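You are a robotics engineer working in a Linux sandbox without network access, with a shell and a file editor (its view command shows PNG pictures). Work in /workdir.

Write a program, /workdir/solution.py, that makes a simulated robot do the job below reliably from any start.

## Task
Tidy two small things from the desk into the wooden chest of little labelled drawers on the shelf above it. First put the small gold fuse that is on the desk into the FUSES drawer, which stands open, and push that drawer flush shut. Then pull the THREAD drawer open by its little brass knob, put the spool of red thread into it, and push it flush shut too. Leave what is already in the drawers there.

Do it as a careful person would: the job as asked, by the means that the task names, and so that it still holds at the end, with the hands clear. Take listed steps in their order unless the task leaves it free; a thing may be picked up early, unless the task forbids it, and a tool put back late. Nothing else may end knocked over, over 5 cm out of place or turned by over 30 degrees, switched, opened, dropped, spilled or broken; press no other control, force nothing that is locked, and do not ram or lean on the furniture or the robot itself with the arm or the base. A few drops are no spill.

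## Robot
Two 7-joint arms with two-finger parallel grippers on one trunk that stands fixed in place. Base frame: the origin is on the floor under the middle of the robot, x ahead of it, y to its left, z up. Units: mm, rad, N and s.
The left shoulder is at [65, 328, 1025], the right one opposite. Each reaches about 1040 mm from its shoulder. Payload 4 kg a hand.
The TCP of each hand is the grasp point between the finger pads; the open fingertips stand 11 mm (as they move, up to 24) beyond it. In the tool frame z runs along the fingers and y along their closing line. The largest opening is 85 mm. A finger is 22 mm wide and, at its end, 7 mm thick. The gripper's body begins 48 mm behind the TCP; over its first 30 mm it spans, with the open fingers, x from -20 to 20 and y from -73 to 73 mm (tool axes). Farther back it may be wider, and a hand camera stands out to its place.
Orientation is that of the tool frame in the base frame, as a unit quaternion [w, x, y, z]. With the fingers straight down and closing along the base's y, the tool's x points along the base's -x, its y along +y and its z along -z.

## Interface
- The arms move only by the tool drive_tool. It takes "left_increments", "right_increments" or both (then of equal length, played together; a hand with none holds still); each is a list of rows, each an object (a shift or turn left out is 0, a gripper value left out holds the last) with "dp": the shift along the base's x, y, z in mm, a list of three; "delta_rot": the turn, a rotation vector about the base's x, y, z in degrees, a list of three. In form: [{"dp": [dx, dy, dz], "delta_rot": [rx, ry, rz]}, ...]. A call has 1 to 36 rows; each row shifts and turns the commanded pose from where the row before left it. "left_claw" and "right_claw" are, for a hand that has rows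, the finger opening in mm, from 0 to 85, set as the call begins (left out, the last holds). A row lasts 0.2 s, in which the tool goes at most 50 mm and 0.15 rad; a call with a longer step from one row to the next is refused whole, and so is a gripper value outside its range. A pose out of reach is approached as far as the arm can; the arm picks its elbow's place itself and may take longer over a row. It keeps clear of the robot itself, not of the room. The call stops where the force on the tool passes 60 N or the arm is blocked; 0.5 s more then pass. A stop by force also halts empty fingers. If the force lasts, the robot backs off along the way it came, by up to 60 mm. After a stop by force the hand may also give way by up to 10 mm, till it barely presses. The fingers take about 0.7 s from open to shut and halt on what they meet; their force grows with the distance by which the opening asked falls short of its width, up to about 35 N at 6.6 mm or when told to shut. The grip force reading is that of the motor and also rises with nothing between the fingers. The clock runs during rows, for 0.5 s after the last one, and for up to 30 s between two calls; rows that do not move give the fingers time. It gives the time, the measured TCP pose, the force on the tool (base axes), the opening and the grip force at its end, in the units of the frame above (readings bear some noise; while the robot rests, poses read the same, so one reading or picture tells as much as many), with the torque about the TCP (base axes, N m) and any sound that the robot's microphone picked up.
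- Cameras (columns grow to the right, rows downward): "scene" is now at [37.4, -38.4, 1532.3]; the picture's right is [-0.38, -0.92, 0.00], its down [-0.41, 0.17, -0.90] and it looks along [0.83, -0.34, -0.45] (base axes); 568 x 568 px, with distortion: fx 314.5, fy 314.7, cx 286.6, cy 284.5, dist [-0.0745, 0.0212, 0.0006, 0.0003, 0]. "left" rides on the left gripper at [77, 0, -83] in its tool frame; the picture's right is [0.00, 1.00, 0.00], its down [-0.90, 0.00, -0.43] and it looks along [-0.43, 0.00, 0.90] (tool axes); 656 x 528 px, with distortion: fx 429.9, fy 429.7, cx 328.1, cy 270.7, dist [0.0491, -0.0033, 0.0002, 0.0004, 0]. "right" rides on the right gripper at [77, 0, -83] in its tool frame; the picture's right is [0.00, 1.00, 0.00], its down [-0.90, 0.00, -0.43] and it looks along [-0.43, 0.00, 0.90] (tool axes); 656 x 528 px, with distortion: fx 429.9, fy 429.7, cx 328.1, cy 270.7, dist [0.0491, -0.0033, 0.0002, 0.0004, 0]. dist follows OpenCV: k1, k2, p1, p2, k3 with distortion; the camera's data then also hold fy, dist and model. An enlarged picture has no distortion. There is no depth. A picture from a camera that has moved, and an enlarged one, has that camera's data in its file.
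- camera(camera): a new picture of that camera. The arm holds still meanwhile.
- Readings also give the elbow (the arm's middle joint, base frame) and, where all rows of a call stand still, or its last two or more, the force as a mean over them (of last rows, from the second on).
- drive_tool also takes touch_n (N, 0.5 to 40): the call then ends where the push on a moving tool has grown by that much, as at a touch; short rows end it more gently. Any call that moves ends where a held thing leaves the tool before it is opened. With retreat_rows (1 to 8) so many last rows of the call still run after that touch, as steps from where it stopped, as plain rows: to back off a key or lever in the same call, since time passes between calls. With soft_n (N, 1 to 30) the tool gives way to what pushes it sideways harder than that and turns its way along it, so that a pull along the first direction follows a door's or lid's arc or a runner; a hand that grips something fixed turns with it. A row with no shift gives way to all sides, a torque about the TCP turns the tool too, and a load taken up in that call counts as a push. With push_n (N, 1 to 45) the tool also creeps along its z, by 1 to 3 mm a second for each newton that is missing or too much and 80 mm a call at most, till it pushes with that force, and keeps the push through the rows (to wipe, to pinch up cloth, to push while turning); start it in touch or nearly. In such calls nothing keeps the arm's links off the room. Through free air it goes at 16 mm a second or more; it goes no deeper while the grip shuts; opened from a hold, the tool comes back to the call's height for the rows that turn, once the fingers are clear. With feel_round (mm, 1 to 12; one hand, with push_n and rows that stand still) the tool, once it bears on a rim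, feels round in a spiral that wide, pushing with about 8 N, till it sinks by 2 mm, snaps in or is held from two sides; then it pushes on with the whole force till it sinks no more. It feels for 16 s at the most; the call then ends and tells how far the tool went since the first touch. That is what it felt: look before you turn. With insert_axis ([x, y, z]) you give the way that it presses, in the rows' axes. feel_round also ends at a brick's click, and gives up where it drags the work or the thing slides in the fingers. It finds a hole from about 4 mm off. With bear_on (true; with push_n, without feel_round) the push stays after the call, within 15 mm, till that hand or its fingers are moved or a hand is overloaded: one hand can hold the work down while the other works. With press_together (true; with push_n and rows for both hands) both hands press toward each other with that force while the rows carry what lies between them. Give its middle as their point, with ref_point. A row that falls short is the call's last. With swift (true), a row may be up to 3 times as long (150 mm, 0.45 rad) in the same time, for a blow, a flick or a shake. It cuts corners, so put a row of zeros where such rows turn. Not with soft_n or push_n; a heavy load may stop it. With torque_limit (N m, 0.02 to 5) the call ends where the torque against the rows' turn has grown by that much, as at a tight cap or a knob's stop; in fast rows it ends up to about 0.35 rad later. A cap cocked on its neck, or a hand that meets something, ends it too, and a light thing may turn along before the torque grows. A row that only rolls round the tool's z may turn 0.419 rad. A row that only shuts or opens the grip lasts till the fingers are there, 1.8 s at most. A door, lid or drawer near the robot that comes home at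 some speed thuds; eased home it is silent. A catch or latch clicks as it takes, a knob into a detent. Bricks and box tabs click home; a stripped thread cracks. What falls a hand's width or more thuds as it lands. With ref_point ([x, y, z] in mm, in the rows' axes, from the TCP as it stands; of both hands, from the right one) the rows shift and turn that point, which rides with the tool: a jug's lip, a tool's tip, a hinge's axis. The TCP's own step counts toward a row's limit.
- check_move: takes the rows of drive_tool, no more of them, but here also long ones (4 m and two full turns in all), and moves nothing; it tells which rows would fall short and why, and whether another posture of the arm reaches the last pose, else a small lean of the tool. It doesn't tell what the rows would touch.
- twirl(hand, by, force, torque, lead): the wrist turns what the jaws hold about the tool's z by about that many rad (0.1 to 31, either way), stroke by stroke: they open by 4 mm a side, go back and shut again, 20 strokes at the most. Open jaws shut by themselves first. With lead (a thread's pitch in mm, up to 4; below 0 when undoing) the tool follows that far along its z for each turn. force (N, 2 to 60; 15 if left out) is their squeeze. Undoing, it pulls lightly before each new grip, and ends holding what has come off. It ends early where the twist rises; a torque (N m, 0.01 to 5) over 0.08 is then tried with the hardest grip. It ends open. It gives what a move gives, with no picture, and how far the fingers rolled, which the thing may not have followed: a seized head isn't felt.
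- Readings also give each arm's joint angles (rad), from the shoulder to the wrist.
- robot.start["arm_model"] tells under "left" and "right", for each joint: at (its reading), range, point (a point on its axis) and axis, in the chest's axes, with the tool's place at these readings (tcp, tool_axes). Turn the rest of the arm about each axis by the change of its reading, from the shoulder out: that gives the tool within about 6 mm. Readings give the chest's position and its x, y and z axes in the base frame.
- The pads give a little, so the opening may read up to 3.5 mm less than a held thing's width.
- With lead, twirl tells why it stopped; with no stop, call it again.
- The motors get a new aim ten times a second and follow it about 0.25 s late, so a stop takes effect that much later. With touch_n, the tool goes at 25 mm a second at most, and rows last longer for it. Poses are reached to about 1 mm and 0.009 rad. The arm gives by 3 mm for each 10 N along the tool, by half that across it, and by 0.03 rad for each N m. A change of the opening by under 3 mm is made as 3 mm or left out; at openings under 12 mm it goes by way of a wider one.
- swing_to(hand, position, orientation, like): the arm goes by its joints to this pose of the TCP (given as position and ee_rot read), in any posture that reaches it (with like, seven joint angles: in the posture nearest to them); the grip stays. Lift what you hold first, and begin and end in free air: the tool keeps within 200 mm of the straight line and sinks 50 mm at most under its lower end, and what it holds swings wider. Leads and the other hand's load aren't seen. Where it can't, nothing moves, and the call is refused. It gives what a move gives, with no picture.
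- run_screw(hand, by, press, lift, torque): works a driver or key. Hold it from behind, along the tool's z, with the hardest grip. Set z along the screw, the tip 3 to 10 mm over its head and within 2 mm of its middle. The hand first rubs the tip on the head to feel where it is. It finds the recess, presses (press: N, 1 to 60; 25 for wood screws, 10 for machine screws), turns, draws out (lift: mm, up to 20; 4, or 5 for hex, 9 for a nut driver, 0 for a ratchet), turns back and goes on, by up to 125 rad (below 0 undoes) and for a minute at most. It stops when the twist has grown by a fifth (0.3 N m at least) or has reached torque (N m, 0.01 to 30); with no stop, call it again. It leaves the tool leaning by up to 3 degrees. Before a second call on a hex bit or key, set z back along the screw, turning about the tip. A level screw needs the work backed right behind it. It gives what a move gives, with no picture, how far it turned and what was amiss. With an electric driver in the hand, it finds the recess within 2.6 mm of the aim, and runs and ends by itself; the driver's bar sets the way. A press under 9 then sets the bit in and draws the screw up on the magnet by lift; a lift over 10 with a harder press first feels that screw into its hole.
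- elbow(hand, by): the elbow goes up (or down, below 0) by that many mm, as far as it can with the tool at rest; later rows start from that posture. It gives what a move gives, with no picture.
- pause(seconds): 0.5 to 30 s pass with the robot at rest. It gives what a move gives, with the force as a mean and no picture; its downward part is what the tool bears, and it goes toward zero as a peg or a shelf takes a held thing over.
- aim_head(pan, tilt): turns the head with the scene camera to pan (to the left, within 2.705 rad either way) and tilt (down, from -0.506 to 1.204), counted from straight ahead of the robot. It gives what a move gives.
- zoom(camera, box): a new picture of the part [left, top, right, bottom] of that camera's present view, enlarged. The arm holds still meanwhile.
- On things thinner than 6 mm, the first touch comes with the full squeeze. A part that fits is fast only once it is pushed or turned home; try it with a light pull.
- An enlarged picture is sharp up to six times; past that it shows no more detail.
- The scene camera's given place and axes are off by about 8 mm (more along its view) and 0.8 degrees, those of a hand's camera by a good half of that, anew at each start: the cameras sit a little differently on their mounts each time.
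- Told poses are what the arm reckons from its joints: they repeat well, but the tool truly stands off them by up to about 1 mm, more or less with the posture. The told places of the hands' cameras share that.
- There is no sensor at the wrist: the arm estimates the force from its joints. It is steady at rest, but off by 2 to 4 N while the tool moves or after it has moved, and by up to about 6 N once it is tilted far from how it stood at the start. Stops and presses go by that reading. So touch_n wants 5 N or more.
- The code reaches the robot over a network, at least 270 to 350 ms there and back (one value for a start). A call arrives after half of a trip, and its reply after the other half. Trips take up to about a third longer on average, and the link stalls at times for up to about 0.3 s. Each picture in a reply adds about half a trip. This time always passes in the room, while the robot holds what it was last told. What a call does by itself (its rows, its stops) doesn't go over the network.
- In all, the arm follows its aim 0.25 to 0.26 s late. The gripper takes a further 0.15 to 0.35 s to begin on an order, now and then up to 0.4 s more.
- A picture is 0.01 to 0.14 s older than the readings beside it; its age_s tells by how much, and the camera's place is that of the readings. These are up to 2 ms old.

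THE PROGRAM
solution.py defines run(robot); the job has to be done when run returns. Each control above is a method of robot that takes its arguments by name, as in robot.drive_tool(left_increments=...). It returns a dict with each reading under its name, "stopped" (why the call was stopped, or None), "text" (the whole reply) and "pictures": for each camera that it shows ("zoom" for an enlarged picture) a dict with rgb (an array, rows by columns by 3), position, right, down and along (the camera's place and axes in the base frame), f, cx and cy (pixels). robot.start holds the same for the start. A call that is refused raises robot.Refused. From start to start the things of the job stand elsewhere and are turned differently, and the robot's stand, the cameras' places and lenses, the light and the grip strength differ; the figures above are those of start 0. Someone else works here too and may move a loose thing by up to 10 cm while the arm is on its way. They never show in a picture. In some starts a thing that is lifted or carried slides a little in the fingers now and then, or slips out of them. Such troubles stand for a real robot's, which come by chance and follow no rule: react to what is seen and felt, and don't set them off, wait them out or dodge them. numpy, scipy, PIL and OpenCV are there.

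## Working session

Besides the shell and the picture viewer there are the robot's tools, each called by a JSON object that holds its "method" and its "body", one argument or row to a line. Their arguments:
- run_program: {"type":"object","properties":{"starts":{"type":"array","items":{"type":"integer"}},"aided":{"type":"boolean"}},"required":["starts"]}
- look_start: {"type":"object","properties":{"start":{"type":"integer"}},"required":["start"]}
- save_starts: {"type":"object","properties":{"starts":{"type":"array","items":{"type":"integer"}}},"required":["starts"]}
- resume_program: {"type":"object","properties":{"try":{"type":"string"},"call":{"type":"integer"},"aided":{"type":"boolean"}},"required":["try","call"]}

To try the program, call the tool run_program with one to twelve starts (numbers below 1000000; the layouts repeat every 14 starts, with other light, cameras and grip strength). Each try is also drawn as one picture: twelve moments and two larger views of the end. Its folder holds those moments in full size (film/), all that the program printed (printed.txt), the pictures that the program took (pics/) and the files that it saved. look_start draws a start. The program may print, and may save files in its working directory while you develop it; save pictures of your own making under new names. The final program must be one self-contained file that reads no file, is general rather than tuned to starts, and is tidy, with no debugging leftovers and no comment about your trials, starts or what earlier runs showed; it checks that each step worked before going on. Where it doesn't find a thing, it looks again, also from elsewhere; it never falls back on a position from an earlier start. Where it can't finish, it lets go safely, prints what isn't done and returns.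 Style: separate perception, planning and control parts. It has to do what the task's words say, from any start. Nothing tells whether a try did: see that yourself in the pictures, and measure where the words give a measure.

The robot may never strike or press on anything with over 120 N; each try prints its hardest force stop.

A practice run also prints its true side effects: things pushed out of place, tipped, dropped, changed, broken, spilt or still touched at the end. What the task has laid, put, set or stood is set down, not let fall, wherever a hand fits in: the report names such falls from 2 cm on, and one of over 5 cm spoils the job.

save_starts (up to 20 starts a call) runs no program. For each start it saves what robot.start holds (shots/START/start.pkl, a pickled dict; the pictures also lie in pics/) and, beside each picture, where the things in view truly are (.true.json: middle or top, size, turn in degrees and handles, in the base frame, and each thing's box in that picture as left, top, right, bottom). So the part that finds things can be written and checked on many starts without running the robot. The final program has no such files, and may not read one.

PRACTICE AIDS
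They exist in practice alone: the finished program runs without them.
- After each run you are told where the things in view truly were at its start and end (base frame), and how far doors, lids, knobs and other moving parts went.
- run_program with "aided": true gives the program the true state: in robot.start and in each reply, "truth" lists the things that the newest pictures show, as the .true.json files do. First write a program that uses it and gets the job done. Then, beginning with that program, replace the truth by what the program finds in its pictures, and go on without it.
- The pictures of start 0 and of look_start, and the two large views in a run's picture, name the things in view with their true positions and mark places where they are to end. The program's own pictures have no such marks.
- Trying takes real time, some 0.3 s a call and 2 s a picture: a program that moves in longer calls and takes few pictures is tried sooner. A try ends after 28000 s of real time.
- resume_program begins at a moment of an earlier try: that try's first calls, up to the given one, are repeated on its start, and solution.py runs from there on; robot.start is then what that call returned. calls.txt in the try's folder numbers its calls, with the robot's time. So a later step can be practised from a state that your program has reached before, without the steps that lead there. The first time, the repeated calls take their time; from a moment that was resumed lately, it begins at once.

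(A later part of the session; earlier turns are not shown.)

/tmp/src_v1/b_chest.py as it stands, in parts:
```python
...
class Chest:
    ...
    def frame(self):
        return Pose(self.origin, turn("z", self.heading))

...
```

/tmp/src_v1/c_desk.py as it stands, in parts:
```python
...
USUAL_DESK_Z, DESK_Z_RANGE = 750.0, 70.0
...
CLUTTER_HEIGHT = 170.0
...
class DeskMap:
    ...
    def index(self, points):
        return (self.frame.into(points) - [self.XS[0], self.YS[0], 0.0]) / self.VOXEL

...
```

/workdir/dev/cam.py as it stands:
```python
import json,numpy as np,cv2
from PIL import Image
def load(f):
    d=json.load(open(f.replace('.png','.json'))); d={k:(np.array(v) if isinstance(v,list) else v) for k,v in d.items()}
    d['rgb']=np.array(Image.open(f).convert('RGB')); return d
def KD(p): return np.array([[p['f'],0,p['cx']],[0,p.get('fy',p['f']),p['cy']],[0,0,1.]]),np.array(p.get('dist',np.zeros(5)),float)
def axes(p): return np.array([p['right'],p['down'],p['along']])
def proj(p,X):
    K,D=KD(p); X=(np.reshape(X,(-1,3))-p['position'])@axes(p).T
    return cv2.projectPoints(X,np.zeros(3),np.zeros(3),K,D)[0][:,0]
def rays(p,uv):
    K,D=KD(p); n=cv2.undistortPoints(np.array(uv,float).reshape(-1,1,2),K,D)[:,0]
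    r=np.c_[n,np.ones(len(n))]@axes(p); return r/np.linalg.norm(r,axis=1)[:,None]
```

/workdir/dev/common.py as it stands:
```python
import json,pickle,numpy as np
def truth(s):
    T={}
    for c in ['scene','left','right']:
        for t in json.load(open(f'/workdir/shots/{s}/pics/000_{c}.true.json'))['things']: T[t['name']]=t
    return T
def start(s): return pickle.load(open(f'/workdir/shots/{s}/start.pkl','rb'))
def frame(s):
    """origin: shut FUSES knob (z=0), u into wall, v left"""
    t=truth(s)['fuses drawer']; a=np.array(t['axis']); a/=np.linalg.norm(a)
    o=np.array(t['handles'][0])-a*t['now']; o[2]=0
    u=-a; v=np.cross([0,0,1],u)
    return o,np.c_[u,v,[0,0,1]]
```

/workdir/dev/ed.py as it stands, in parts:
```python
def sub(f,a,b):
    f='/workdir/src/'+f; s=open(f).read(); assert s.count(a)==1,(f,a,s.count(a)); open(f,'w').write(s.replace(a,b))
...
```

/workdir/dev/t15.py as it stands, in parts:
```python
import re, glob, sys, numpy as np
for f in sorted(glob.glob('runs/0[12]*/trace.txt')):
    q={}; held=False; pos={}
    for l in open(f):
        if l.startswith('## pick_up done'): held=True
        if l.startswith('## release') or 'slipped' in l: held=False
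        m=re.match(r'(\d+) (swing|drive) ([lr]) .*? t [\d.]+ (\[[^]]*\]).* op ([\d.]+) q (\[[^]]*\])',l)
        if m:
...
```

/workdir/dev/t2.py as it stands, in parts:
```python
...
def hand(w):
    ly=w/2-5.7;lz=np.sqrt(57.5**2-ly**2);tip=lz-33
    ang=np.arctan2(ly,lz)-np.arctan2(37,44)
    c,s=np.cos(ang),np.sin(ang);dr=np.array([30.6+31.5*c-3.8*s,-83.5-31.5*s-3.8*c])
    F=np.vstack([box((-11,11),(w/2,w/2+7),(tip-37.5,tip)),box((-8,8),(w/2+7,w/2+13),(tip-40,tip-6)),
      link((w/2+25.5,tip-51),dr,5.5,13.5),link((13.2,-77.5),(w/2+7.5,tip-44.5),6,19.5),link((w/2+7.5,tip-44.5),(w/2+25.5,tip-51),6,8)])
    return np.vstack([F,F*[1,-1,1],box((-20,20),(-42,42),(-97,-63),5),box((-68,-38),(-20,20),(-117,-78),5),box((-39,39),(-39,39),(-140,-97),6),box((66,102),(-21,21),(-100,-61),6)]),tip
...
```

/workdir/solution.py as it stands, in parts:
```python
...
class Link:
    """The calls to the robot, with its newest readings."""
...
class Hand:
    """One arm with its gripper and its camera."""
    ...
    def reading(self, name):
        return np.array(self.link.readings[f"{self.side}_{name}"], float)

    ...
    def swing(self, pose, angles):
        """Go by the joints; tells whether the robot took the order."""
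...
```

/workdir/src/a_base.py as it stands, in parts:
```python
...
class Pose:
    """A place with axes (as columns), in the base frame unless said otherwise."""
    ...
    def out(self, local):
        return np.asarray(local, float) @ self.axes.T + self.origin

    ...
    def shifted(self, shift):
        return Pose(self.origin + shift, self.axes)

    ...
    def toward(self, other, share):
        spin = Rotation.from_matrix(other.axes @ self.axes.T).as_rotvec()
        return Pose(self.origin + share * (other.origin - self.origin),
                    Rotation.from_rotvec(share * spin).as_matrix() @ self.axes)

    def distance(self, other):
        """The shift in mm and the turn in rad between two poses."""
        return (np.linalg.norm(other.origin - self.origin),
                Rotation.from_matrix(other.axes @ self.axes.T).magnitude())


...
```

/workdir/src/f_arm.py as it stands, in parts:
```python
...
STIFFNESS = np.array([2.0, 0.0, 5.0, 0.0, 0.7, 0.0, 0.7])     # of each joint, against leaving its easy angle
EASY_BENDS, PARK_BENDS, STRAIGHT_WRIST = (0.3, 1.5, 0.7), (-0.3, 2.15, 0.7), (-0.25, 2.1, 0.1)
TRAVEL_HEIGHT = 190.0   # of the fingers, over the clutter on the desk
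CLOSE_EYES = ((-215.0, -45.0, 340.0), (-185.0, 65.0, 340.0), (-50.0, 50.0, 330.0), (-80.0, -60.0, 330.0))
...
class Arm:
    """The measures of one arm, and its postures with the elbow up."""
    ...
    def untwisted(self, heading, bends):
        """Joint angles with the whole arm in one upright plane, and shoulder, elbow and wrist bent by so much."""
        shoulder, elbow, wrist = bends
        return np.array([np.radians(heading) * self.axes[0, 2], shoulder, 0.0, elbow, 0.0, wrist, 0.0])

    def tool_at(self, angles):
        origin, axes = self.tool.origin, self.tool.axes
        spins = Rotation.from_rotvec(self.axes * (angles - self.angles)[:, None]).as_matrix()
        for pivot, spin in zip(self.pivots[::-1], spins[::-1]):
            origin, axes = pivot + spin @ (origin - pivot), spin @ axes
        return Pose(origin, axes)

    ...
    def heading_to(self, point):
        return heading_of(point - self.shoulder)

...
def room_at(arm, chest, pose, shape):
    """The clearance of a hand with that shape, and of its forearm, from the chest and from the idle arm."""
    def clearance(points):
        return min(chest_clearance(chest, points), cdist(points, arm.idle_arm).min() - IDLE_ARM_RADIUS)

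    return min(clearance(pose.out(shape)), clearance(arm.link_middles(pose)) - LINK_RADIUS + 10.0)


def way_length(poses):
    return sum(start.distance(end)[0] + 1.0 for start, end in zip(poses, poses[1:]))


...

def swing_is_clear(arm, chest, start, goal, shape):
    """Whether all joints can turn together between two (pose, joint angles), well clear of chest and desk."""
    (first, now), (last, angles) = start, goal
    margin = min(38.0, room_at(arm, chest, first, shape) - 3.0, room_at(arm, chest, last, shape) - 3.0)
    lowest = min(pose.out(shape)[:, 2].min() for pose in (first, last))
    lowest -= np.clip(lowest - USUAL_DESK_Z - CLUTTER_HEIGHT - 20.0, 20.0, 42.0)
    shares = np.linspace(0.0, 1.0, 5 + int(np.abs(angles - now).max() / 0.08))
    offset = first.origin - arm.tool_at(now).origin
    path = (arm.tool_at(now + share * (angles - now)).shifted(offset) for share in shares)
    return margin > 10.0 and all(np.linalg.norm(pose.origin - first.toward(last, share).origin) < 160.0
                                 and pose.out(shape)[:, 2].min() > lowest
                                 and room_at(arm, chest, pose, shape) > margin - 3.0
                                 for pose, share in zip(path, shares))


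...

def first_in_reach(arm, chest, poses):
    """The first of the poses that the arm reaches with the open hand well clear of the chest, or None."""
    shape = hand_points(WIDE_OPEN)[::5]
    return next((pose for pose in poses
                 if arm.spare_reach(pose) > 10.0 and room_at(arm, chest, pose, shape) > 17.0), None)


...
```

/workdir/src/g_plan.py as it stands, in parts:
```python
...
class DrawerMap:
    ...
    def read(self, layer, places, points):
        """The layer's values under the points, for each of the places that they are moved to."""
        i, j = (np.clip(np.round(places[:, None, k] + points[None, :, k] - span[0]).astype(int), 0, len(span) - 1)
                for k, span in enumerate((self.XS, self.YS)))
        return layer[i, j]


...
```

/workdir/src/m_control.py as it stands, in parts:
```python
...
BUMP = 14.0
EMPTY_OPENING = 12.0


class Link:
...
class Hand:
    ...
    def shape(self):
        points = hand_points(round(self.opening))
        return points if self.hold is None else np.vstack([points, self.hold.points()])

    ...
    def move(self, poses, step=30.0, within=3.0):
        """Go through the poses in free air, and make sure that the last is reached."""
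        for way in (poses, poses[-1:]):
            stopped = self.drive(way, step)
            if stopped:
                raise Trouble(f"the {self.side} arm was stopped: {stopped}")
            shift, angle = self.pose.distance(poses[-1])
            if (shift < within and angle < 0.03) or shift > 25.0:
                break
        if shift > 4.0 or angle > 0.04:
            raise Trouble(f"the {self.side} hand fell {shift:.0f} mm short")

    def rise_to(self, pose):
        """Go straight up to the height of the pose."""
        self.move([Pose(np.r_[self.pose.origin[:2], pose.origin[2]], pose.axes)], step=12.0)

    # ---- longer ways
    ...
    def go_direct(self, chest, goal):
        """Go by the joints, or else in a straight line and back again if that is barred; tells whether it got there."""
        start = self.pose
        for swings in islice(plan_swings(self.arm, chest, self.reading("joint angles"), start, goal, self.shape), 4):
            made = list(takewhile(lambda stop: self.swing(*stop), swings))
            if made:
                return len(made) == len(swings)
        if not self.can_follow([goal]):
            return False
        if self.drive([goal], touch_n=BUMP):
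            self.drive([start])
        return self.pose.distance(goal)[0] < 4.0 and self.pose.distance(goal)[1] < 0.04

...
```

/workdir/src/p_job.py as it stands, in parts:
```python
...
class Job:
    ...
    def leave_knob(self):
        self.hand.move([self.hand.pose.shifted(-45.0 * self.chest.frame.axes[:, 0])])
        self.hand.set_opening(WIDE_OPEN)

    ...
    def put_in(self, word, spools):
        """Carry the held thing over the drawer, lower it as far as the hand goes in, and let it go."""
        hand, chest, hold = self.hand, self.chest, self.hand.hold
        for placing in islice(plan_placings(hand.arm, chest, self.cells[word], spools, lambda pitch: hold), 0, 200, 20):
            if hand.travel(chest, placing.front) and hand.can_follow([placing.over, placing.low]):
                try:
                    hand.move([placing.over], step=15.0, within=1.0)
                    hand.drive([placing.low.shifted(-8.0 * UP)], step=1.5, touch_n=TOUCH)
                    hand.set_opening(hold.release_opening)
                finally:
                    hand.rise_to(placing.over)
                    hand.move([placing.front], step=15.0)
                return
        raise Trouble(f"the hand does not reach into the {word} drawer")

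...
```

```bash
cd /workdir && cat dev/lib.py | head -30; cat > dev/t16.py <<'E'
import re, glob, sys, pickle, numpy as np
sys.path.insert(0,'dev')
from lib import *
st=pickle.load(open(sorted(glob.glob('shots/*/start.pkl'))[0],'rb'))
A={s[0]:Arm(st,s) for s in('left','right')}
def dev(a,q0,q1):
    P=[a.tool_at(q0+t*(q1-q0)) for t in np.linspace(0,1,21)]
    g=np.array([p.axes[2] for p in P]); ang=lambda u,v: np.degrees(np.arccos(np.clip(u@v,-1,1)))
    line=[P[0].toward(P[-1],t) for t in np.linspace(0,1,21)]
    return round(max(ang(x,g[0]) for x in g)), round(ang(g[-1],g[0])), round(max(ang(x,l.axes[2]) for x,l in zip(g,line))), round(max(np.degrees(p.distance(l)[1]) for p,l in zip(P,line))), round(max(p.distance(l)[0] for p,l in zip(P,line)))
acc=[];ref=[]
for f in sorted(glob.glob('runs/0[12]*/trace.txt')):
    q={}; held=False; last=None
    for l in open(f):
        if l.startswith('## pick_up done'): held=True
        if l.startswith('## release') or 'slipped' in l: held=False
        m=re.match(r'(\d+) (swing|drive) ([lr]) .*? t [\d.]+ (\[[^]]*\]).* op ([\d.]+) q (\[[^]]*\])',l)
        if m:
            s=last=m[3]; new=np.array(eval(m[6])); 
            if m[2]=='swing' and s in q: acc.append((held,dev(A[s],q[s],new),f[5:16],m[1],q[s],new))
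            q[s]=new
        elif 'REFUSED' in l and '020' in f:
            new=np.array(eval(l[l.rindex('['):])); ref.append((held,dev(A[last],q[last],new),f[5:16],l.split()[0],q[last],new))
for h in (True,False):
    print('held',h); a=sorted([x for x in acc if x[0]==h],key=lambda x:-x[1][2])
    print(len(a)); [print('acc',*x[1:]) for x in a[:8]]
    r=sorted([x for x in ref if x[0]==h],key=lambda x:x[1][2]); print(len(r)); [print('ref',*x[1:]) for x in r[:10]+r[-3:]]
E
python3 dev/t16.py
```

```text
import glob,sys,json
import numpy as np
from PIL import Image
src=''.join(open(f).read() for f in sorted(glob.glob('/workdir/src/[a-z]_*.py')))
exec(compile(src,'sol','exec'))
from cam import load
from common import truth,frame
import common
np.set_printoptions(precision=2,suppress=True,linewidth=160)
def save(a,n='m'): Image.fromarray(np.clip(a,0,255).astype(np.uint8)).save(f'/workdir/pics/{n}.png')
def tile(ims,cols):
    ims=[np.dstack([i]*3) if i.ndim==2 else i for i in ims]
    h=max(i.shape[0] for i in ims);w=max(i.shape[1] for i in ims)
    W=np.zeros((h*((len(ims)+cols-1)//cols),w*cols,3),np.uint8)
    for k,i in enumerate(ims): W[h*(k//cols):h*(k//cols)+i.shape[0],w*(k%cols):w*(k%cols)+i.shape[1]]=np.clip(i,0,255)
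    return W
def true_chest(s):
    o,R=frame(s%14); return Chest(o+R@[24,0,1289],heading_of(R[:,0]),[(i,j) for i in range(-1,5) for j in range(4)],{(0,0):110.})
import pickle
def groups(run):
    m=pickle.load(open(f'/workdir/runs/{run}/meta.pkl','rb'))
    calls=[int(l.split()[0]) for l in open(f'/workdir/runs/{run}/trace.txt') if l.split()[1] in('camera','zoom')]
    F=dict(zip(calls,[f for f in sorted(glob.glob(f'/workdir/runs/{run}/pics/*.png')) if '/000_' not in f]))
    for kind,side,ns,T,op in m['groups']:
        c=Chest(*m['chest'],dict(op)); c.names=m['cells']
        yield kind,[hview(F[n],m['mount'][side].copy()) for n in ns],T,c
RUNS=['007_start8','008_start21','009_start14','009_start15','009_start16','009_start19']

def tool_of(v):
    A=np.array([[0,1,0],[-.9031,0,-.4294],[-.4294,0,.9031]]).T
held True
72
acc (22, 3, 23, 32, 104) 020_start48 179 [-0.1 -0.2 -0.1  2.1  1.   0.5 -1.2] [-0.9  0.1  0.   1.1 -0.9  1.4  1.1]
acc (19, 4, 19, 20, 102) 016_start40 145 [ 0.5  0.4 -0.   2.2 -1.8 -1.1  0.7] [ 0.1  0.2 -0.1  1.2 -2.8 -0.7  2.8]
acc (16, 5, 17, 19, 89) 012_start9/ 124 [ 1.   0.6 -0.   1.8 -1.4 -0.9  0.7] [ 0.3  0.2 -0.2  1.2 -2.9 -0.5  2.9]
acc (14, 4, 11, 11, 24) 015_start35 124 [-0.   0.4 -0.1  1.3 -2.3 -1.6  1.4] [-0.  -0.1  0.4  1.4 -3.  -1.1  3. ]
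acc (10, 2, 11, 24, 98) 018_start49 91 [ 0.2  0.5  0.   1.7 -1.   0.4  1.3] [-0.   0.1 -0.   1.   0.5  1.4 -0.7]
acc (13, 5, 10, 10, 125) 015_start35 128 [ 1.5 -0.7  0.8  1.1 -2.2 -1.7  2.9] [-0.3 -0.1  0.   1.2 -2.8 -1.3  2.7]
acc (88, 88, 10, 17, 107) 017_start50 280 [ 0.8  1.  -0.   0.5  0.2  1.8  0.7] [ 0.1  0.3 -0.1  1.3 -1.   0.5  1.1]
acc (8, 5, 8, 23, 130) 013_start19 115 [-0.1  0.4  0.   2.  -0.6 -0.3  0.4] [ 0.1  0.3 -0.   1.   0.7  1.1 -0.8]
75
ref (7, 7, 3, 4, 22) 020_start64 107 [ 0.4  0.2  0.   1.8 -1.4 -0.1  1.4] [ 0.4  0.2  0.   1.7  0.2  0.1 -0.3]
ref (8, 4, 6, 8, 49) 020_start64 106 [ 0.4  0.2  0.   1.8 -1.4 -0.1  1.4] [ 0.3  0.3 -0.   1.2 -0.4  0.5  0.4]
ref (8, 5, 7, 8, 44) 020_start64 111 [ 0.2  0.2 -0.2  1.7 -2.5 -0.1  2.6] [ 0.3  0.2 -0.   1.6 -0.1  0.2  0.1]
ref (12, 2, 11, 22, 118) 020_start53 187 [ 0.4  0.1  0.   1.9 -1.6 -0.4  1.4] [ 0.3  0.1 -0.   1.6  0.9  0.4 -1. ]
ref (10, 3, 11, 20, 106) 020_start53 190 [ 0.4  0.1  0.   1.9 -1.6 -0.4  1.4] [ 0.3  0.1 -0.   1.8  1.1  0.3 -1.2]
ref (12, 4, 11, 17, 93) 020_start53 194 [ 0.3  0.1  0.   1.8 -2.  -0.3  1.9] [ 0.3  0.  -0.   1.8  1.   0.3 -1.1]
ref (9, 3, 11, 11, 57) 020_start64 115 [-0.1  0.2 -0.5  1.6 -2.6 -0.2  2.7] [ 0.3  0.2 -0.   1.6 -0.1  0.2  0.1]
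ref (9, 3, 11, 11, 57) 020_start64 116 [-0.1  0.2 -0.5  1.6 -2.6 -0.2  2.7] [ 0.3  0.2 -0.   1.6 -0.1  0.2  0.1]
ref (9, 3, 11, 11, 57) 020_start64 119 [-0.1  0.2 -0.5  1.6 -2.6 -0.2  2.7] [ 0.3  0.2 -0.   1.6 -0.1  0.2  0.1]
ref (12, 4, 11, 11, 57) 020_start64 121 [-0.1  0.2 -0.5  1.6 -2.6 -0.2  2.7] [ 0.4  0.2 -0.   1.5  0.   0.2 -0. ]
ref (29, 2, 28, 28, 52) 020_start48 174 [ 0.6  0.4  0.   2.1  1.1  1.2 -2.4] [-1.6 -0.6 -1.3  2.2 -0.   0.3 -0.7]
ref (39, 6, 41, 47, 147) 020_start48 176 [ 0.3  0.  -0.   2.2  1.3  0.9 -2. ] [-0.9  0.1  0.   1.1 -0.9  1.4  1.1]
ref (39, 6, 41, 47, 147) 020_start48 177 [ 0.3  0.  -0.   2.2  1.3  0.9 -2. ] [-0.9  0.1  0.   1.1 -0.9  1.4  1.1]
held False
1570
acc (47, 4, 45, 45, 239) 010_start21 187 [ 1.2 -0.8  0.6  2.3 -2.2 -1.1  2.2] [ 0.1 -0.4  0.3  2.2 -0.1  0.6  0.3]
acc (32, 10, 36, 36, 112) 018_start49 208 [-1.5  0.6  0.   1.8 -1.2  1.3  2.5] [-0.5 -0.3 -0.   2.1 -0.   0.1  0. ]
acc (36, 8, 35, 36, 77) 018_start49 149 [-0.5 -0.2 -0.   2.1 -0.1  0.1  0. ] [ 0.4  1.1  0.1  0.9  1.   1.6 -2. ]
acc (37, 10, 33, 35, 71) 018_start49 176 [-0.5 -0.2 -0.   2.1 -0.1  0.1  0. ] [ 0.4  1.1  0.   0.9  1.   1.6 -2. ]
acc (33, 2, 33, 34, 79) 018_start55 151 [ 0.  -0.2  0.   2.1  0.1  0.1 -0.1] [-0.9  0.9 -0.1  1.2 -1.1  1.4  2.1]
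acc (38, 11, 32, 34, 67) 017_start38 233 [ 0.4 -0.3 -0.   2.1 -0.1  0.1  0.1] [ 1.2  1.1  0.   0.8  1.   1.6 -2. ]
acc (26, 11, 31, 31, 84) 017_start38 232 [-0.6  0.7  0.   1.7 -1.2  1.2  2.4] [ 0.4 -0.3 -0.   2.1 -0.1  0.1  0.1]
acc (29, 5, 31, 32, 89) 017_start38 266 [-0.6  0.7  0.   1.7 -1.2  1.2  2.3] [ 0.4 -0.2 -0.   2.1  0.   0.1 -0. ]
15
ref (37, 37, 1, 1, 9) 020_start48 14 [ 0.2  0.5 -0.   0.6  1.2  1.3 -1. ] [ 0.4  0.6 -0.   0.8  1.6  1.4 -0.8]
ref (28, 28, 1, 1, 8) 020_start48 16 [ 0.3  0.5 -0.   0.7  1.2  1.3 -0.9] [ 0.4  0.6 -0.   0.8  1.6  1.4 -0.8]
ref (28, 28, 1, 1, 8) 020_start48 17 [ 0.3  0.5 -0.   0.7  1.2  1.3 -0.9] [ 0.4  0.6 -0.   0.8  1.6  1.4 -0.8]
ref (10, 7, 7, 7, 76) 020_start53 149 [ 0.5 -0.2 -0.   2.4  0.6  0.3 -0.8] [-1.  -0.9 -1.2  2.4 -1.2  0.5  0.4]
ref (10, 7, 7, 7, 76) 020_start53 150 [ 0.5 -0.2 -0.   2.4  0.6  0.3 -0.8] [-1.  -0.9 -1.2  2.4 -1.2  0.5  0.4]
ref (8, 8, 7, 8, 77) 020_start53 152 [ 0.5 -0.1 -0.1  2.4  1.   0.4 -1.4] [-1.  -0.9 -1.2  2.4 -1.2  0.5  0.4]
ref (8, 8, 7, 8, 77) 020_start53 154 [ 0.5 -0.1 -0.1  2.4  1.   0.4 -1.4] [-1.  -0.9 -1.2  2.4 -1.2  0.5  0.4]
ref (14, 11, 9, 9, 79) 020_start53 147 [ 0.2 -0.2 -0.   2.4 -0.1  0.3  0.1] [-1.  -0.9 -1.2  2.4 -1.2  0.5  0.4]
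ref (7, 4, 9, 9, 85) 020_start53 156 [ 0.7 -0.1 -0.1  2.4  1.2  0.5 -1.8] [-1.  -0.9 -1.2  2.4 -1.2  0.5  0.4]
ref (7, 4, 9, 9, 85) 020_start53 158 [ 0.7 -0.1 -0.1  2.4  1.2  0.5 -1.8] [-1.  -0.9 -1.2  2.4 -1.2  0.5  0.4]
ref (14, 6, 11, 11, 110) 020_start53 164 [ 0.2  0.1  0.1  2.3  0.2 -0.  -0.2] [-1.  -0.9 -1.2  2.4 -1.2  0.5  0.4]
ref (12, 6, 12, 13, 96) 020_start53 161 [ 0.7 -0.  -0.2  2.4  1.3  0.6 -1.9] [-1.  -0.9 -1.2  2.4 -1.2  0.5  0.4]
ref (23, 2, 23, 23, 144) 020_start53 166 [ 0.7  0.   0.1  2.4 -1.5 -0.4  1.1] [-1.  -0.9 -1.2  2.4 -1.2  0.5  0.4]
```

```bash
cd /workdir && grep -n "305.2\|312.4\|318.5" runs/020_start64/calls.txt; cat > dev/x_swing.py <<'E'
def run(robot):
    link = Link(robot); 
    import pickle
    link.start = dict(robot.start); link.start.setdefault("arm_model", None)
    st = pickle.load(open("/workdir/shots/0/start.pkl", "rb")) if link.start["arm_model"] is None else link.start
    link.start = {**link.start, "arm_model": st["arm_model"], "chest position": st["chest position"], "chest axes": st["chest axes"]}
    h = Hand(link, "left"); a = h.arm
    def go(q):
        q = np.array(q, float); q0 = h.reading("joint angles"); t0 = link.readings["time_s"]
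        ok = h.swing(a.tool_at(q), q)
        print("OK " if ok else "REF", np.round(q0, 2).tolist(), "->", q.round(2).tolist(), (np.round(h.reading("joint angles"), 2).tolist(), round(link.readings["time_s"] - t0, 1), h.opening) if ok else "")
        return ok
    q0 = h.reading("joint angles")
    def hub(q5, q6, q7=None):
        return [0.3, -0.15, 0, 2.1 - q6 * np.cos(q5), q5, q6, -q5 if q7 is None else q7]
    if go(hub(0, 0.1)): go(q0)
    if go(hub(0, 0.3)): go(q0)
    go(hub(0, -0.25))
    for q5, q5b in ((0, 0), (0.4, 0), (0.8, 0), (1.2, 0), (0.8, 0.8), (0.8, -0.8), (1.2, 1.2), (1.57, 1.57), (1.57, 0)):
        if not go(hub(q5, -0.25)): continue
        if go(hub(q5b, 0.35)):
            go(hub(0, 0.25)); go(hub(0, -0.25))
    go(hub(0, -0.25))
    go(hub(0, -0.25, 1.5)); go(hub(0, -0.25))
    go(hub(2.5, -0.05)); go(hub(0, 0.05)); go(hub(0, -0.05))
E
cat src/[a-z]_*.py dev/x_swing.py > solution.py; ls shots | head -3
```

```text
104:104 305.2 s drive_tool
105:105 312.4 s swing_to
106:106 318.5 s swing_to
0
1
10
```

{"method": "resume_program", "body": {
  "try": "020_start64",
  "call": 105
}}

```text
start 64: the program ran to its end; ended at 433 s after 41 calls; force stops 0; side effects: kept fuses is still touched; picture: runs/021_start64/film.png
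truly, at the start (base frame, mm): plug fuse middle [872.0, 242.0, 774.0], turned 72.0 degrees; fuses drawer middle [894.0, 44.0, 1261.0], slid to 110.0 (shut 0.0, open 115.0); thread drawer middle [1004.0, -61.0, 1261.0], slid to 0.0 (shut 0.0, open 115.0); thread spool middle [558.0, 60.0, 782.0], turned -124.0 degrees; brooch middle [580.0, -240.0, 766.0], turned -90.0 degrees; rechargeable battery middle [580.0, -463.0, 766.0], turned -90.0 degrees; pill cup middle [600.0, 470.0, 780.0], turned -90.0 degrees
truly, at the end (base frame, mm): plug fuse middle [563.0, 172.0, 1175.0], turned 75.0 degrees; fuses drawer middle [894.0, 44.0, 1261.0], slid to 110.0 (shut 0.0, open 115.0); thread drawer middle [1004.0, -61.0, 1261.0], slid to 0.0 (shut 0.0, open 115.0); thread spool middle [558.0, 60.0, 782.0], turned -124.0 degrees; rechargeable battery middle [580.0, -508.0, 766.0], turned -90.0 degrees; rechargeable battery middle [580.0, -553.0, 766.0], turned -90.0 degrees; rechargeable battery middle [580.0, -463.0, 766.0], turned -90.0 degrees; shopping list middle [580.0, -680.0, 761.0], its own corners [[506.0, -636.0, 760.0], [515.0, -736.0, 761.0], [654.0, -724.0, 760.0], [645.0, -624.0, 760.0]], 100% lying open; left hearing aid middle [596.0, 201.0, 765.0], turned -90.0 degrees; right hearing aid middle [596.0, 121.0, 765.0], turned -90.0 degrees
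truly, parts that move: fuses drawer slides from 0 (shut) to 115 (open) mm: 110 at the start, 110 to 110 on the way, 110 at the end; thread drawer slides from 0 (shut) to 115 (open) mm: 0 at the start, 0 to 0 on the way, 0 at the end; chalk drawer slides from 0 (shut) to 115 (open) mm: 0 at the start, 0 to 0 on the way, 0 at the end; spares drawer slides from 0 (shut) to 115 (open) mm: 0 at the start, 0 to 0 on the way, 0 at the end; magnets drawer slides from 0 (shut) to 115 (open) mm: 0 at the start, 0 to 0 on the way, 0 at the end; dice drawer slides from 0 (shut) to 115 (open) mm: 0 at the start, 0 to 0 on the way, 0 at the end; rings drawer slides from 0 (shut) to 115 (open) mm: 0 at the start, 0 to 0 on the way, 0 at the end; thimbles drawer slides from 0 (shut) to 115 (open) mm: 0 at the start, 0 to 0 on the way, 0 at the end
.85, -0.06, 0.24, 0.05], 3.2, 22.0)
OK  [0.24, -0.15, -0.05, 1.85, -0.06, 0.24, 0.05] -> [0.3, -0.15, 0.0, 2.35, 0.0, -0.25, 0.0] ([0.29, -0.15, -0.01, 2.35, -0.01, -0.24, 0.01], 2.5, 22.0)
OK  [0.29, -0.15, -0.01, 2.35, -0.01, -0.24, 0.01] -> [0.3, -0.15, 0.0, 2.19, 1.2, -0.25, -1.2] ([0.31, -0.15, 0.0, 2.2, 1.14, -0.25, -1.14], 4.4, 22.0)
OK  [0.31, -0.15, 0.0, 2.2, 1.14, -0.25, -1.14] -> [0.3, -0.15, 0.0, 1.97, 1.2, 0.35, -1.2] ([0.28, -0.15, -0.02, 1.97, 1.19, 0.35, -1.2], 2.7, 22.0)
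OK  [0.28, -0.15, -0.02, 1.97, 1.19, 0.35, -1.2] -> [0.3, -0.15, 0.0, 1.85, 0.0, 0.25, 0.0] ([0.34, -0.15, 0.03, 1.85, 0.03, 0.24, -0.03], 4.6, 22.0)
OK  [0.34, -0.15, 0.03, 1.85, 0.03, 0.24, -0.03] -> [0.3, -0.15, 0.0, 2.35, 0.0, -0.25, 0.0] ([0.28, -0.15, -0.01, 2.35, 0.03, -0.24, -0.03], 2.4, 22.0)
OK  [0.28, -0.15, -0.01, 2.35, 0.03, -0.24, -0.03] -> [0.3, -0.15, 0.0, 2.1, 1.57, -0.25, -1.57] ([0.31, -0.15, 0.01, 2.1, 1.55, -0.24, -1.56], 5.6, 22.0)
OK  [0.31, -0.15, 0.01, 2.1, 1.55, -0.24, -1.56] -> [0.3, -0.15, 0.0, 2.1, 1.57, 0.35, -1.57] ([0.3, -0.15, -0.01, 2.1, 1.59, 0.35, -1.59], 2.7, 22.0)
OK  [0.3, -0.15, -0.01, 2.1, 1.59, 0.35, -1.59] -> [0.3, -0.15, 0.0, 1.85, 0.0, 0.25, 0.0] ([0.32, -0.15, 0.01, 1.85, 0.05, 0.25, -0.05], 6.0, 22.0)
OK  [0.32, -0.15, 0.01, 1.85, 0.05, 0.25, -0.05] -> [0.3, -0.15, 0.0, 2.35, 0.0, -0.25, 0.0] ([0.3, -0.15, 0.0, 2.35, 0.02, -0.25, -0.01], 2.4, 22.0)
OK  [0.3, -0.15, 0.0, 2.35, 0.02, -0.25, -0.01] -> [0.3, -0.15, 0.0, 2.1, 1.57, -0.25, -1.57] ([0.31, -0.15, 0.0, 2.1, 1.56, -0.25, -1.56], 5.6, 22.0)
REF [0.31, -0.15, 0.0, 2.1, 1.56, -0.25, -1.56] -> [0.3, -0.15, 0.0, 1.75, 0.0, 0.35, 0.0] 
OK  [0.31, -0.15, 0.0, 2.1, 1.56, -0.25, -1.56] -> [0.3, -0.15, 0.0, 2.35, 0.0, -0.25, 0.0] ([0.25, -0.15, -0.04, 2.36, 0.03, -0.26, -0.04], 5.8, 22.0)
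OK  [0.25, -0.15, -0.04, 2.36, 0.03, -0.26, -0.04] -> [0.3, -0.15, 0.0, 2.35, 0.0, -0.25, 1.5] ([0.29, -0.15, -0.01, 2.35, 0.0, -0.25, 1.49], 5.6, 22.0)
OK  [0.29, -0.15, -0.01, 2.35, 0.0, -0.25, 1.49] -> [0.3, -0.15, 0.0, 2.35, 0.0, -0.25, 0.0] ([0.32, -0.15, 0.02, 2.35, -0.01, -0.25, 0.02], 5.5, 22.0)
REF [0.32, -0.15, 0.02, 2.35, -0.01, -0.25, 0.02] -> [0.3, -0.15, 0.0, 2.06, 2.5, -0.05, -2.5] 
OK  [0.32, -0.15, 0.02, 2.35, -0.01, -0.25, 0.02] -> [0.3, -0.15, 0.0, 2.05, 0.0, 0.05, 0.0] ([0.32, -0.15, 0.02, 2.05, -0.02, 0.05, 0.02], 2.1, 22.0)
OK  [0.32, -0.15, 0.02, 2.05, -0.02, 0.05, 0.02] -> [0.3, -0.15, 0.0, 2.15, 0.0, -0.05, 0.0] ([0.33, -0.15, 0.02, 2.15, -0.02, -0.05, 0.03], 1.3, 22.0)
```

```bash
cd /workdir && head -32 runs/021_start64/printed.txt
```

```text
REF [0.38, 0.2, 0.03, 1.82, -1.43, -0.09, 1.37] -> [0.3, -0.15, 0.0, 2.0, 0.0, 0.1, 0.0] 
REF [0.38, 0.2, 0.03, 1.82, -1.43, -0.09, 1.37] -> [0.3, -0.15, 0.0, 1.8, 0.0, 0.3, 0.0] 
OK  [0.38, 0.2, 0.03, 1.82, -1.43, -0.09, 1.37] -> [0.3, -0.15, 0.0, 2.35, 0.0, -0.25, 0.0] ([0.35, -0.15, 0.04, 2.35, -0.04, -0.25, 0.04], 5.8, 22.0)
OK  [0.35, -0.15, 0.04, 2.35, -0.04, -0.25, 0.04] -> [0.3, -0.15, 0.0, 2.35, 0.0, -0.25, 0.0] ([0.35, -0.15, 0.04, 2.35, -0.04, -0.25, 0.04], 1.0, 22.0)
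OK  [0.35, -0.15, 0.04, 2.35, -0.04, -0.25, 0.04] -> [0.3, -0.15, 0.0, 1.75, 0.0, 0.35, 0.0] ([0.3, -0.15, -0.0, 1.75, 0.0, 0.35, -0.0], 2.7, 22.0)
OK  [0.3, -0.15, -0.0, 1.75, 0.0, 0.35, -0.0] -> [0.3, -0.15, 0.0, 1.85, 0.0, 0.25, 0.0] ([0.29, -0.15, -0.01, 1.85, 0.0, 0.25, 0.0], 1.3, 22.0)
OK  [0.29, -0.15, -0.01, 1.85, 0.0, 0.25, 0.0] -> [0.3, -0.15, 0.0, 2.35, 0.0, -0.25, 0.0] ([0.3, -0.15, 0.0, 2.35, 0.0, -0.25, 0.0], 2.5, 22.0)
OK  [0.3, -0.15, 0.0, 2.35, 0.0, -0.25, 0.0] -> [0.3, -0.15, 0.0, 2.33, 0.4, -0.25, -0.4] ([0.3, -0.15, -0.0, 2.34, 0.37, -0.26, -0.37], 2.1, 22.0)
OK  [0.3, -0.15, -0.0, 2.34, 0.37, -0.26, -0.37] -> [0.3, -0.15, 0.0, 1.75, 0.0, 0.35, 0.0] ([0.32, -0.15, 0.01, 1.75, 0.04, 0.35, -0.04], 2.7, 22.0)
OK  [0.32, -0.15, 0.01, 1.75, 0.04, 0.35, -0.04] -> [0.3, -0.15, 0.0, 1.85, 0.0, 0.25, 0.0] ([0.31, -0.15, 0.0, 1.85, 0.05, 0.25, -0.05], 1.3, 22.0)
OK  [0.31, -0.15, 0.0, 1.85, 0.05, 0.25, -0.05] -> [0.3, -0.15, 0.0, 2.35, 0.0, -0.25, 0.0] ([0.29, -0.15, -0.01, 2.35, -0.04, -0.25, 0.04], 2.5, 22.0)
OK  [0.29, -0.15, -0.01, 2.35, -0.04, -0.25, 0.04] -> [0.3, -0.15, 0.0, 2.27, 0.8, -0.25, -0.8] ([0.37, -0.15, 0.06, 2.28, 0.74, -0.24, -0.74], 3.2, 22.0)
OK  [0.37, -0.15, 0.06, 2.28, 0.74, -0.24, -0.74] -> [0.3, -0.15, 0.0, 1.75, 0.0, 0.35, 0.0] ([0.3, -0.15, 0.0, 1.75, 0.0, 0.35, -0.0], 4.0, 22.0)
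OK  [0.3, -0.15, 0.0, 1.75, 0.0, 0.35, -0.0] -> [0.3, -0.15, 0.0, 1.85, 0.0, 0.25, 0.0] ([0.3, -0.15, -0.0, 1.85, 0.0, 0.25, -0.01], 1.3, 22.0)
OK  [0.3, -0.15, -0.0, 1.85, 0.0, 0.25, -0.01] -> [0.3, -0.15, 0.0, 2.35, 0.0, -0.25, 0.0] ([0.3, -0.15, -0.0, 2.35, -0.0, -0.25, 0.0], 2.5, 22.0)
OK  [0.3, -0.15, -0.0, 2.35, -0.0, -0.25, 0.0] -> [0.3, -0.15, 0.0, 2.19, 1.2, -0.25, -1.2] ([0.34, -0.15, 0.03, 2.19, 1.21, -0.24, -1.21], 4.4, 22.0)
REF [0.34, -0.15, 0.03, 2.19, 1.21, -0.24, -1.21] -> [0.3, -0.15, 0.0, 1.75, 0.0, 0.35, 0.0] 
OK  [0.34, -0.15, 0.03, 2.19, 1.21, -0.24, -1.21] -> [0.3, -0.15, 0.0, 2.27, 0.8, -0.25, -0.8] ([0.29, -0.15, -0.01, 2.28, 0.78, -0.25, -0.78], 2.5, 22.0)
OK  [0.29, -0.15, -0.01, 2.28, 0.78, -0.25, -0.78] -> [0.3, -0.15, 0.0, 1.86, 0.8, 0.35, -0.8] ([0.26, -0.15, -0.03, 1.85, 0.77, 0.35, -0.77], 2.7, 22.0)
OK  [0.26, -0.15, -0.03, 1.85, 0.77, 0.35, -0.77] -> [0.3, -0.15, 0.0, 1.85, 0.0, 0.25, 0.0] ([0.32, -0.15, 0.02, 1.86, 0.0, 0.24, -0.0], 3.3, 22.0)
OK  [0.32, -0.15, 0.02, 1.86, 0.0, 0.24, -0.0] -> [0.3, -0.15, 0.0, 2.35, 0.0, -0.25, 0.0] ([0.31, -0.15, 0.01, 2.35, -0.0, -0.24, 0.01], 2.5, 22.0)
OK  [0.31, -0.15, 0.01, 2.35, -0.0, -0.24, 0.01] -> [0.3, -0.15, 0.0, 2.27, 0.8, -0.25, -0.8] ([0.31, -0.15, 0.0, 2.28, 0.78, -0.25, -0.78], 3.2, 22.0)
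OK  [0.31, -0.15, 0.0, 2.28, 0.78, -0.25, -0.78] -> [0.3, -0.15, 0.0, 1.86, -0.8, 0.35, 0.8] ([0.35, -0.15, 0.05, 1.86, -0.78, 0.34, 0.79], 6.1, 22.0)
OK  [0.35, -0.15, 0.05, 1.86, -0.78, 0.34, 0.79] -> [0.3, -0.15, 0.0, 1.85, 0.0, 0.25, 0.0] ([0.24, -0.15, -0.05, 1.85, -0.06, 0.24, 0.05], 3.2, 22.0)
OK  [0.24, -0.15, -0.05, 1.85, -0.06, 0.24, 0.05] -> [0.3, -0.15, 0.0, 2.35, 0.0, -0.25, 0.0] ([0.29, -0.15, -0.01, 2.35, -0.01, -0.24, 0.01], 2.5, 22.0)
OK  [0.29, -0.15, -0.01, 2.35, -0.01, -0.24, 0.01] -> [0.3, -0.15, 0.0, 2.19, 1.2, -0.25, -1.2] ([0.31, -0.15, 0.0, 2.2, 1.14, -0.25, -1.14], 4.4, 22.0)
OK  [0.31, -0.15, 0.0, 2.2, 1.14, -0.25, -1.14] -> [0.3, -0.15, 0.0, 1.97, 1.2, 0.35, -1.2] ([0.28, -0.15, -0.02, 1.97, 1.19, 0.35, -1.2], 2.7, 22.0)
OK  [0.28, -0.15, -0.02, 1.97, 1.19, 0.35, -1.2] -> [0.3, -0.15, 0.0, 1.85, 0.0, 0.25, 0.0] ([0.34, -0.15, 0.03, 1.85, 0.03, 0.24, -0.03], 4.6, 22.0)
OK  [0.34, -0.15, 0.03, 1.85, 0.03, 0.24, -0.03] -> [0.3, -0.15, 0.0, 2.35, 0.0, -0.25, 0.0] ([0.28, -0.15, -0.01, 2.35, 0.03, -0.24, -0.03], 2.4, 22.0)
OK  [0.28, -0.15, -0.01, 2.35, 0.03, -0.24, -0.03] -> [0.3, -0.15, 0.0, 2.1, 1.57, -0.25, -1.57] ([0.31, -0.15, 0.01, 2.1, 1.55, -0.24, -1.56], 5.6, 22.0)
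OK  [0.31, -0.15, 0.01, 2.1, 1.55, -0.24, -1.56] -> [0.3, -0.15, 0.0, 2.1, 1.57, 0.35, -1.57] ([0.3, -0.15, -0.01, 2.1, 1.59, 0.35, -1.59], 2.7, 22.0)
OK  [0.3, -0.15, -0.01, 2.1, 1.59, 0.35, -1.59] -> [0.3, -0.15, 0.0, 1.85, 0.0, 0.25, 0.0] ([0.32, -0.15, 0.01, 1.85, 0.05, 0.25, -0.05], 6.0, 22.0)
```

```bash
cd /workdir && cat dev/ed.py && cp -r src /tmp/src_v2 && python3 - <<'E'
import sys; sys.path.insert(0,'dev')
from ed import *
F='src/f_arm.py'
sub(F,'''EASY_BENDS, PARK_BENDS, STRAIGHT_WRIST = (0.3, 1.5, 0.7), (-0.3, 2.15, 0.7), (-0.25, 2.1, 0.1)
''','''EASY_BENDS, PARK_BENDS = (0.3, 1.5, 0.7), (-0.3, 2.15, 0.7)
HUB_BENDS = ((-0.15, 2.3, -0.25), (-0.25, 1.95, 0.25))      # with the wrist bent a little up, and a little down
LADEN_TWIST = 0.8       # rad; the most at which the wrist of a laden hand can bend over
''')
s=open(F).read()
a=s.index('def swing_is_clear'); b=s.index('def first_in_reach')
s=s[:a]+'''def swing_is_clear(arm, chest, start, goal, shape, laden):
    """Whether the arm can swing between two (pose, joint angles), well clear of chest and desk.

    An empty hand goes as all joints turn together; a laden one may also be led along the straight line.
    """
    (first, now), (last, angles) = start, goal
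    if laden and now[5] * angles[5] < 0.0 and max(abs(now[4]), abs(angles[4])) > LADEN_TWIST:
        return False
    margin = min(38.0, room_at(arm, chest, first, shape) - 3.0, room_at(arm, chest, last, shape) - 3.0)
    lowest = min(pose.out(shape)[:, 2].min() for pose in (first, last))
    lowest -= np.clip(lowest - USUAL_DESK_Z - CLUTTER_HEIGHT - 20.0, 20.0, 42.0)
    offset = first.origin - arm.tool_at(now).origin

    def is_clear(share):
        swung, straight = arm.tool_at(now + share * (angles - now)).shifted(offset), first.toward(last, share)
        return swung.distance(straight)[0] < 160.0 and all(
            pose.out(shape)[:, 2].min() > lowest and room_at(arm, chest, pose, shape) > margin - 3.0
            for pose in ((swung, straight) if laden else (swung,)))

    return margin > 10.0 and all(map(is_clear, np.linspace(0.0, 1.0, 5 + int(np.abs(angles - now).max() / 0.08))))


def plan_swings(arm, chest, now, start, goal, shape, laden):
    """Lists of stops (pose, joint angles), best first, by which to swing to the goal and arrive little twisted.

    The wrist may turn over on the straight way, or else at a hub before the shoulder, with the arm untwisted.
    """
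    heading = arm.heading_to((start.origin + goal.origin) / 2)
    hubs = sorted((arm.untwisted(heading, bends) for bends in HUB_BENDS), key=lambda hub: hub[5] * now[5] < 0.0)
    places = [(start, [now]), *((start.toward(goal, share), None) for share in (0.25, 0.5, 0.75)),
              *((arm.tool_at(hub), [hub]) for hub in hubs), (goal, None)]
    last = len(places) - 1

    @lru_cache(None)
    def stops(k):
        pose, postures = places[k]
        return [(pose, angles) for angles in postures or arm.postures(pose)]

    def ways_to(stop, before):
        for choice, other in enumerate(stops(before)):
            if swing_is_clear(arm, chest, other, stop, shape[::5], laden) and first_way_to(before, choice) is not None:
                yield first_way_to(before, choice) + [stop]

    @lru_cache(None)
    def first_way_to(k, choice):
        return next((way for before in range(k) for way in ways_to(stops(k)[choice], before)), None) if k else []

    def cost(way):
        return np.abs(way[-1][1][2::2]).max() + 0.1 * len(way) + way_length([start] + [pose for pose, _ in way]) / 800

    for stop in stops(last)[:1]:
        yield from ways_to(stop, 0)
    yield from sorted((way for rank, stop in enumerate(stops(last)) for before in range(0 if rank else 1, last)
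                       for way in ways_to(stop, before)), key=cost)


'''+s[b:]
open(F,'w').write(s)
F='src/m_control.py'
sub(F,'''        start = self.pose
        for swings in islice(plan_swings(self.arm, chest, self.reading("joint angles"), start, goal, self.shape), 4):
''','''        start, angles, laden = self.pose, self.reading("joint angles"), self.hold is not None
        for swings in islice(plan_swings(self.arm, chest, angles, start, goal, self.shape, laden), 4):
''')
sub(F,'''        if shift > 4.0 or angle > 0.04:
''','''        if shift > max(within, 4.0) or angle > max(within, 4.0) / 100:
''')
sub(F,'''        self.move([Pose(np.r_[self.pose.origin[:2], pose.origin[2]], pose.axes)], step=12.0)
''','''        self.move([Pose(np.r_[self.pose.origin[:2], pose.origin[2]], pose.axes)], step=12.0, within=ROUGHLY)
''')
sub(F,'''EMPTY_OPENING = 12.0
''','''EMPTY_OPENING = 12.0
ROUGHLY = 10.0          # by which a move away from something may fall short
''')
F='src/p_job.py'
sub(F,'''                    hand.move([placing.front], step=15.0)
''','''                    hand.move([placing.front], step=15.0, within=ROUGHLY)
''')
sub(F,'''        self.hand.move([self.hand.pose.shifted(-45.0 * self.chest.frame.axes[:, 0])])
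''','''        self.hand.move([self.hand.pose.shifted(-45.0 * self.chest.frame.axes[:, 0])], within=ROUGHLY)
''')
E
grep -n "plan_swings\|swing_is_clear" dev/*.py; cat dev/t12.py
```

```text
def sub(f,a,b):
    f='/workdir/src/'+f; s=open(f).read(); assert s.count(a)==1,(f,a,s.count(a)); open(f,'w').write(s.replace(a,b))
def cut(f,a,b,new):
    f='/workdir/src/'+f; s=open(f).read(); i=s.index(a); j=s.index(b,i) if b else len(s); open(f,'w').write(s[:i]+new+s[j:])
dev/t12.py:14:        w=next(plan_swings(a,c,q,p,v,shape),[])
from lib import *
import time
s=pickle.load(open('/workdir/shots/10/start.pkl','rb'))
a=Arm(s,'right'); b=Arm(s,'left'); c=true_chest(10)
pp=b.untwisted(32,PARK_BENDS); P=b.tool_at(pp); print(pp,P.origin,b.wrist(P),b.elbow(P))
a.idle_arm=np.vstack([np.linspace(P.origin,b.wrist(P),7),np.linspace(b.wrist(P),b.elbow(P),7)])
print(a.tool_at(a.untwisted(0,STRAIGHT_WRIST)).origin)
shape=hand_points(85)
poses=label_viewpoints(a,c,(0,0))+survey_viewpoints(a,c,np.array([597,47,760.]),CLOSE_EYES+SIDE_EYES)+drawer_viewpoints(a,c,(0,0))[:1]
q=a.untwisted(-32,PARK_BENDS); p=a.tool_at(q)
for g in poses:
    t=time.time(); way=next(routes(a,c,p,g,shape),None)
    for v in way:
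        w=next(plan_swings(a,c,q,p,v,shape),[])
        print(v.origin.round(),round(room_at(a,c,v,shape)),[(x.origin.round().tolist(),y.round(1).tolist()) for x,y in w[:-1]],w and w[-1][1].round(1),round(time.time()-t,2))
        p=v
        if w: q=w[-1][1]
        else: q=a.postures(v)[0]Traceback (most recent call last):
  File "<stdin>", line 4, in <module>
  File "/workdir/dev/ed.py", line 2, in sub
    f='/workdir/src/'+f; s=open(f).read(); assert s.count(a)==1,(f,a,s.count(a)); open(f,'w').write(s.replace(a,b))
                           ~~~~^^^
FileNotFoundError: [Errno 2] No such file or directory: '/workdir/src/src/f_arm.py'
```

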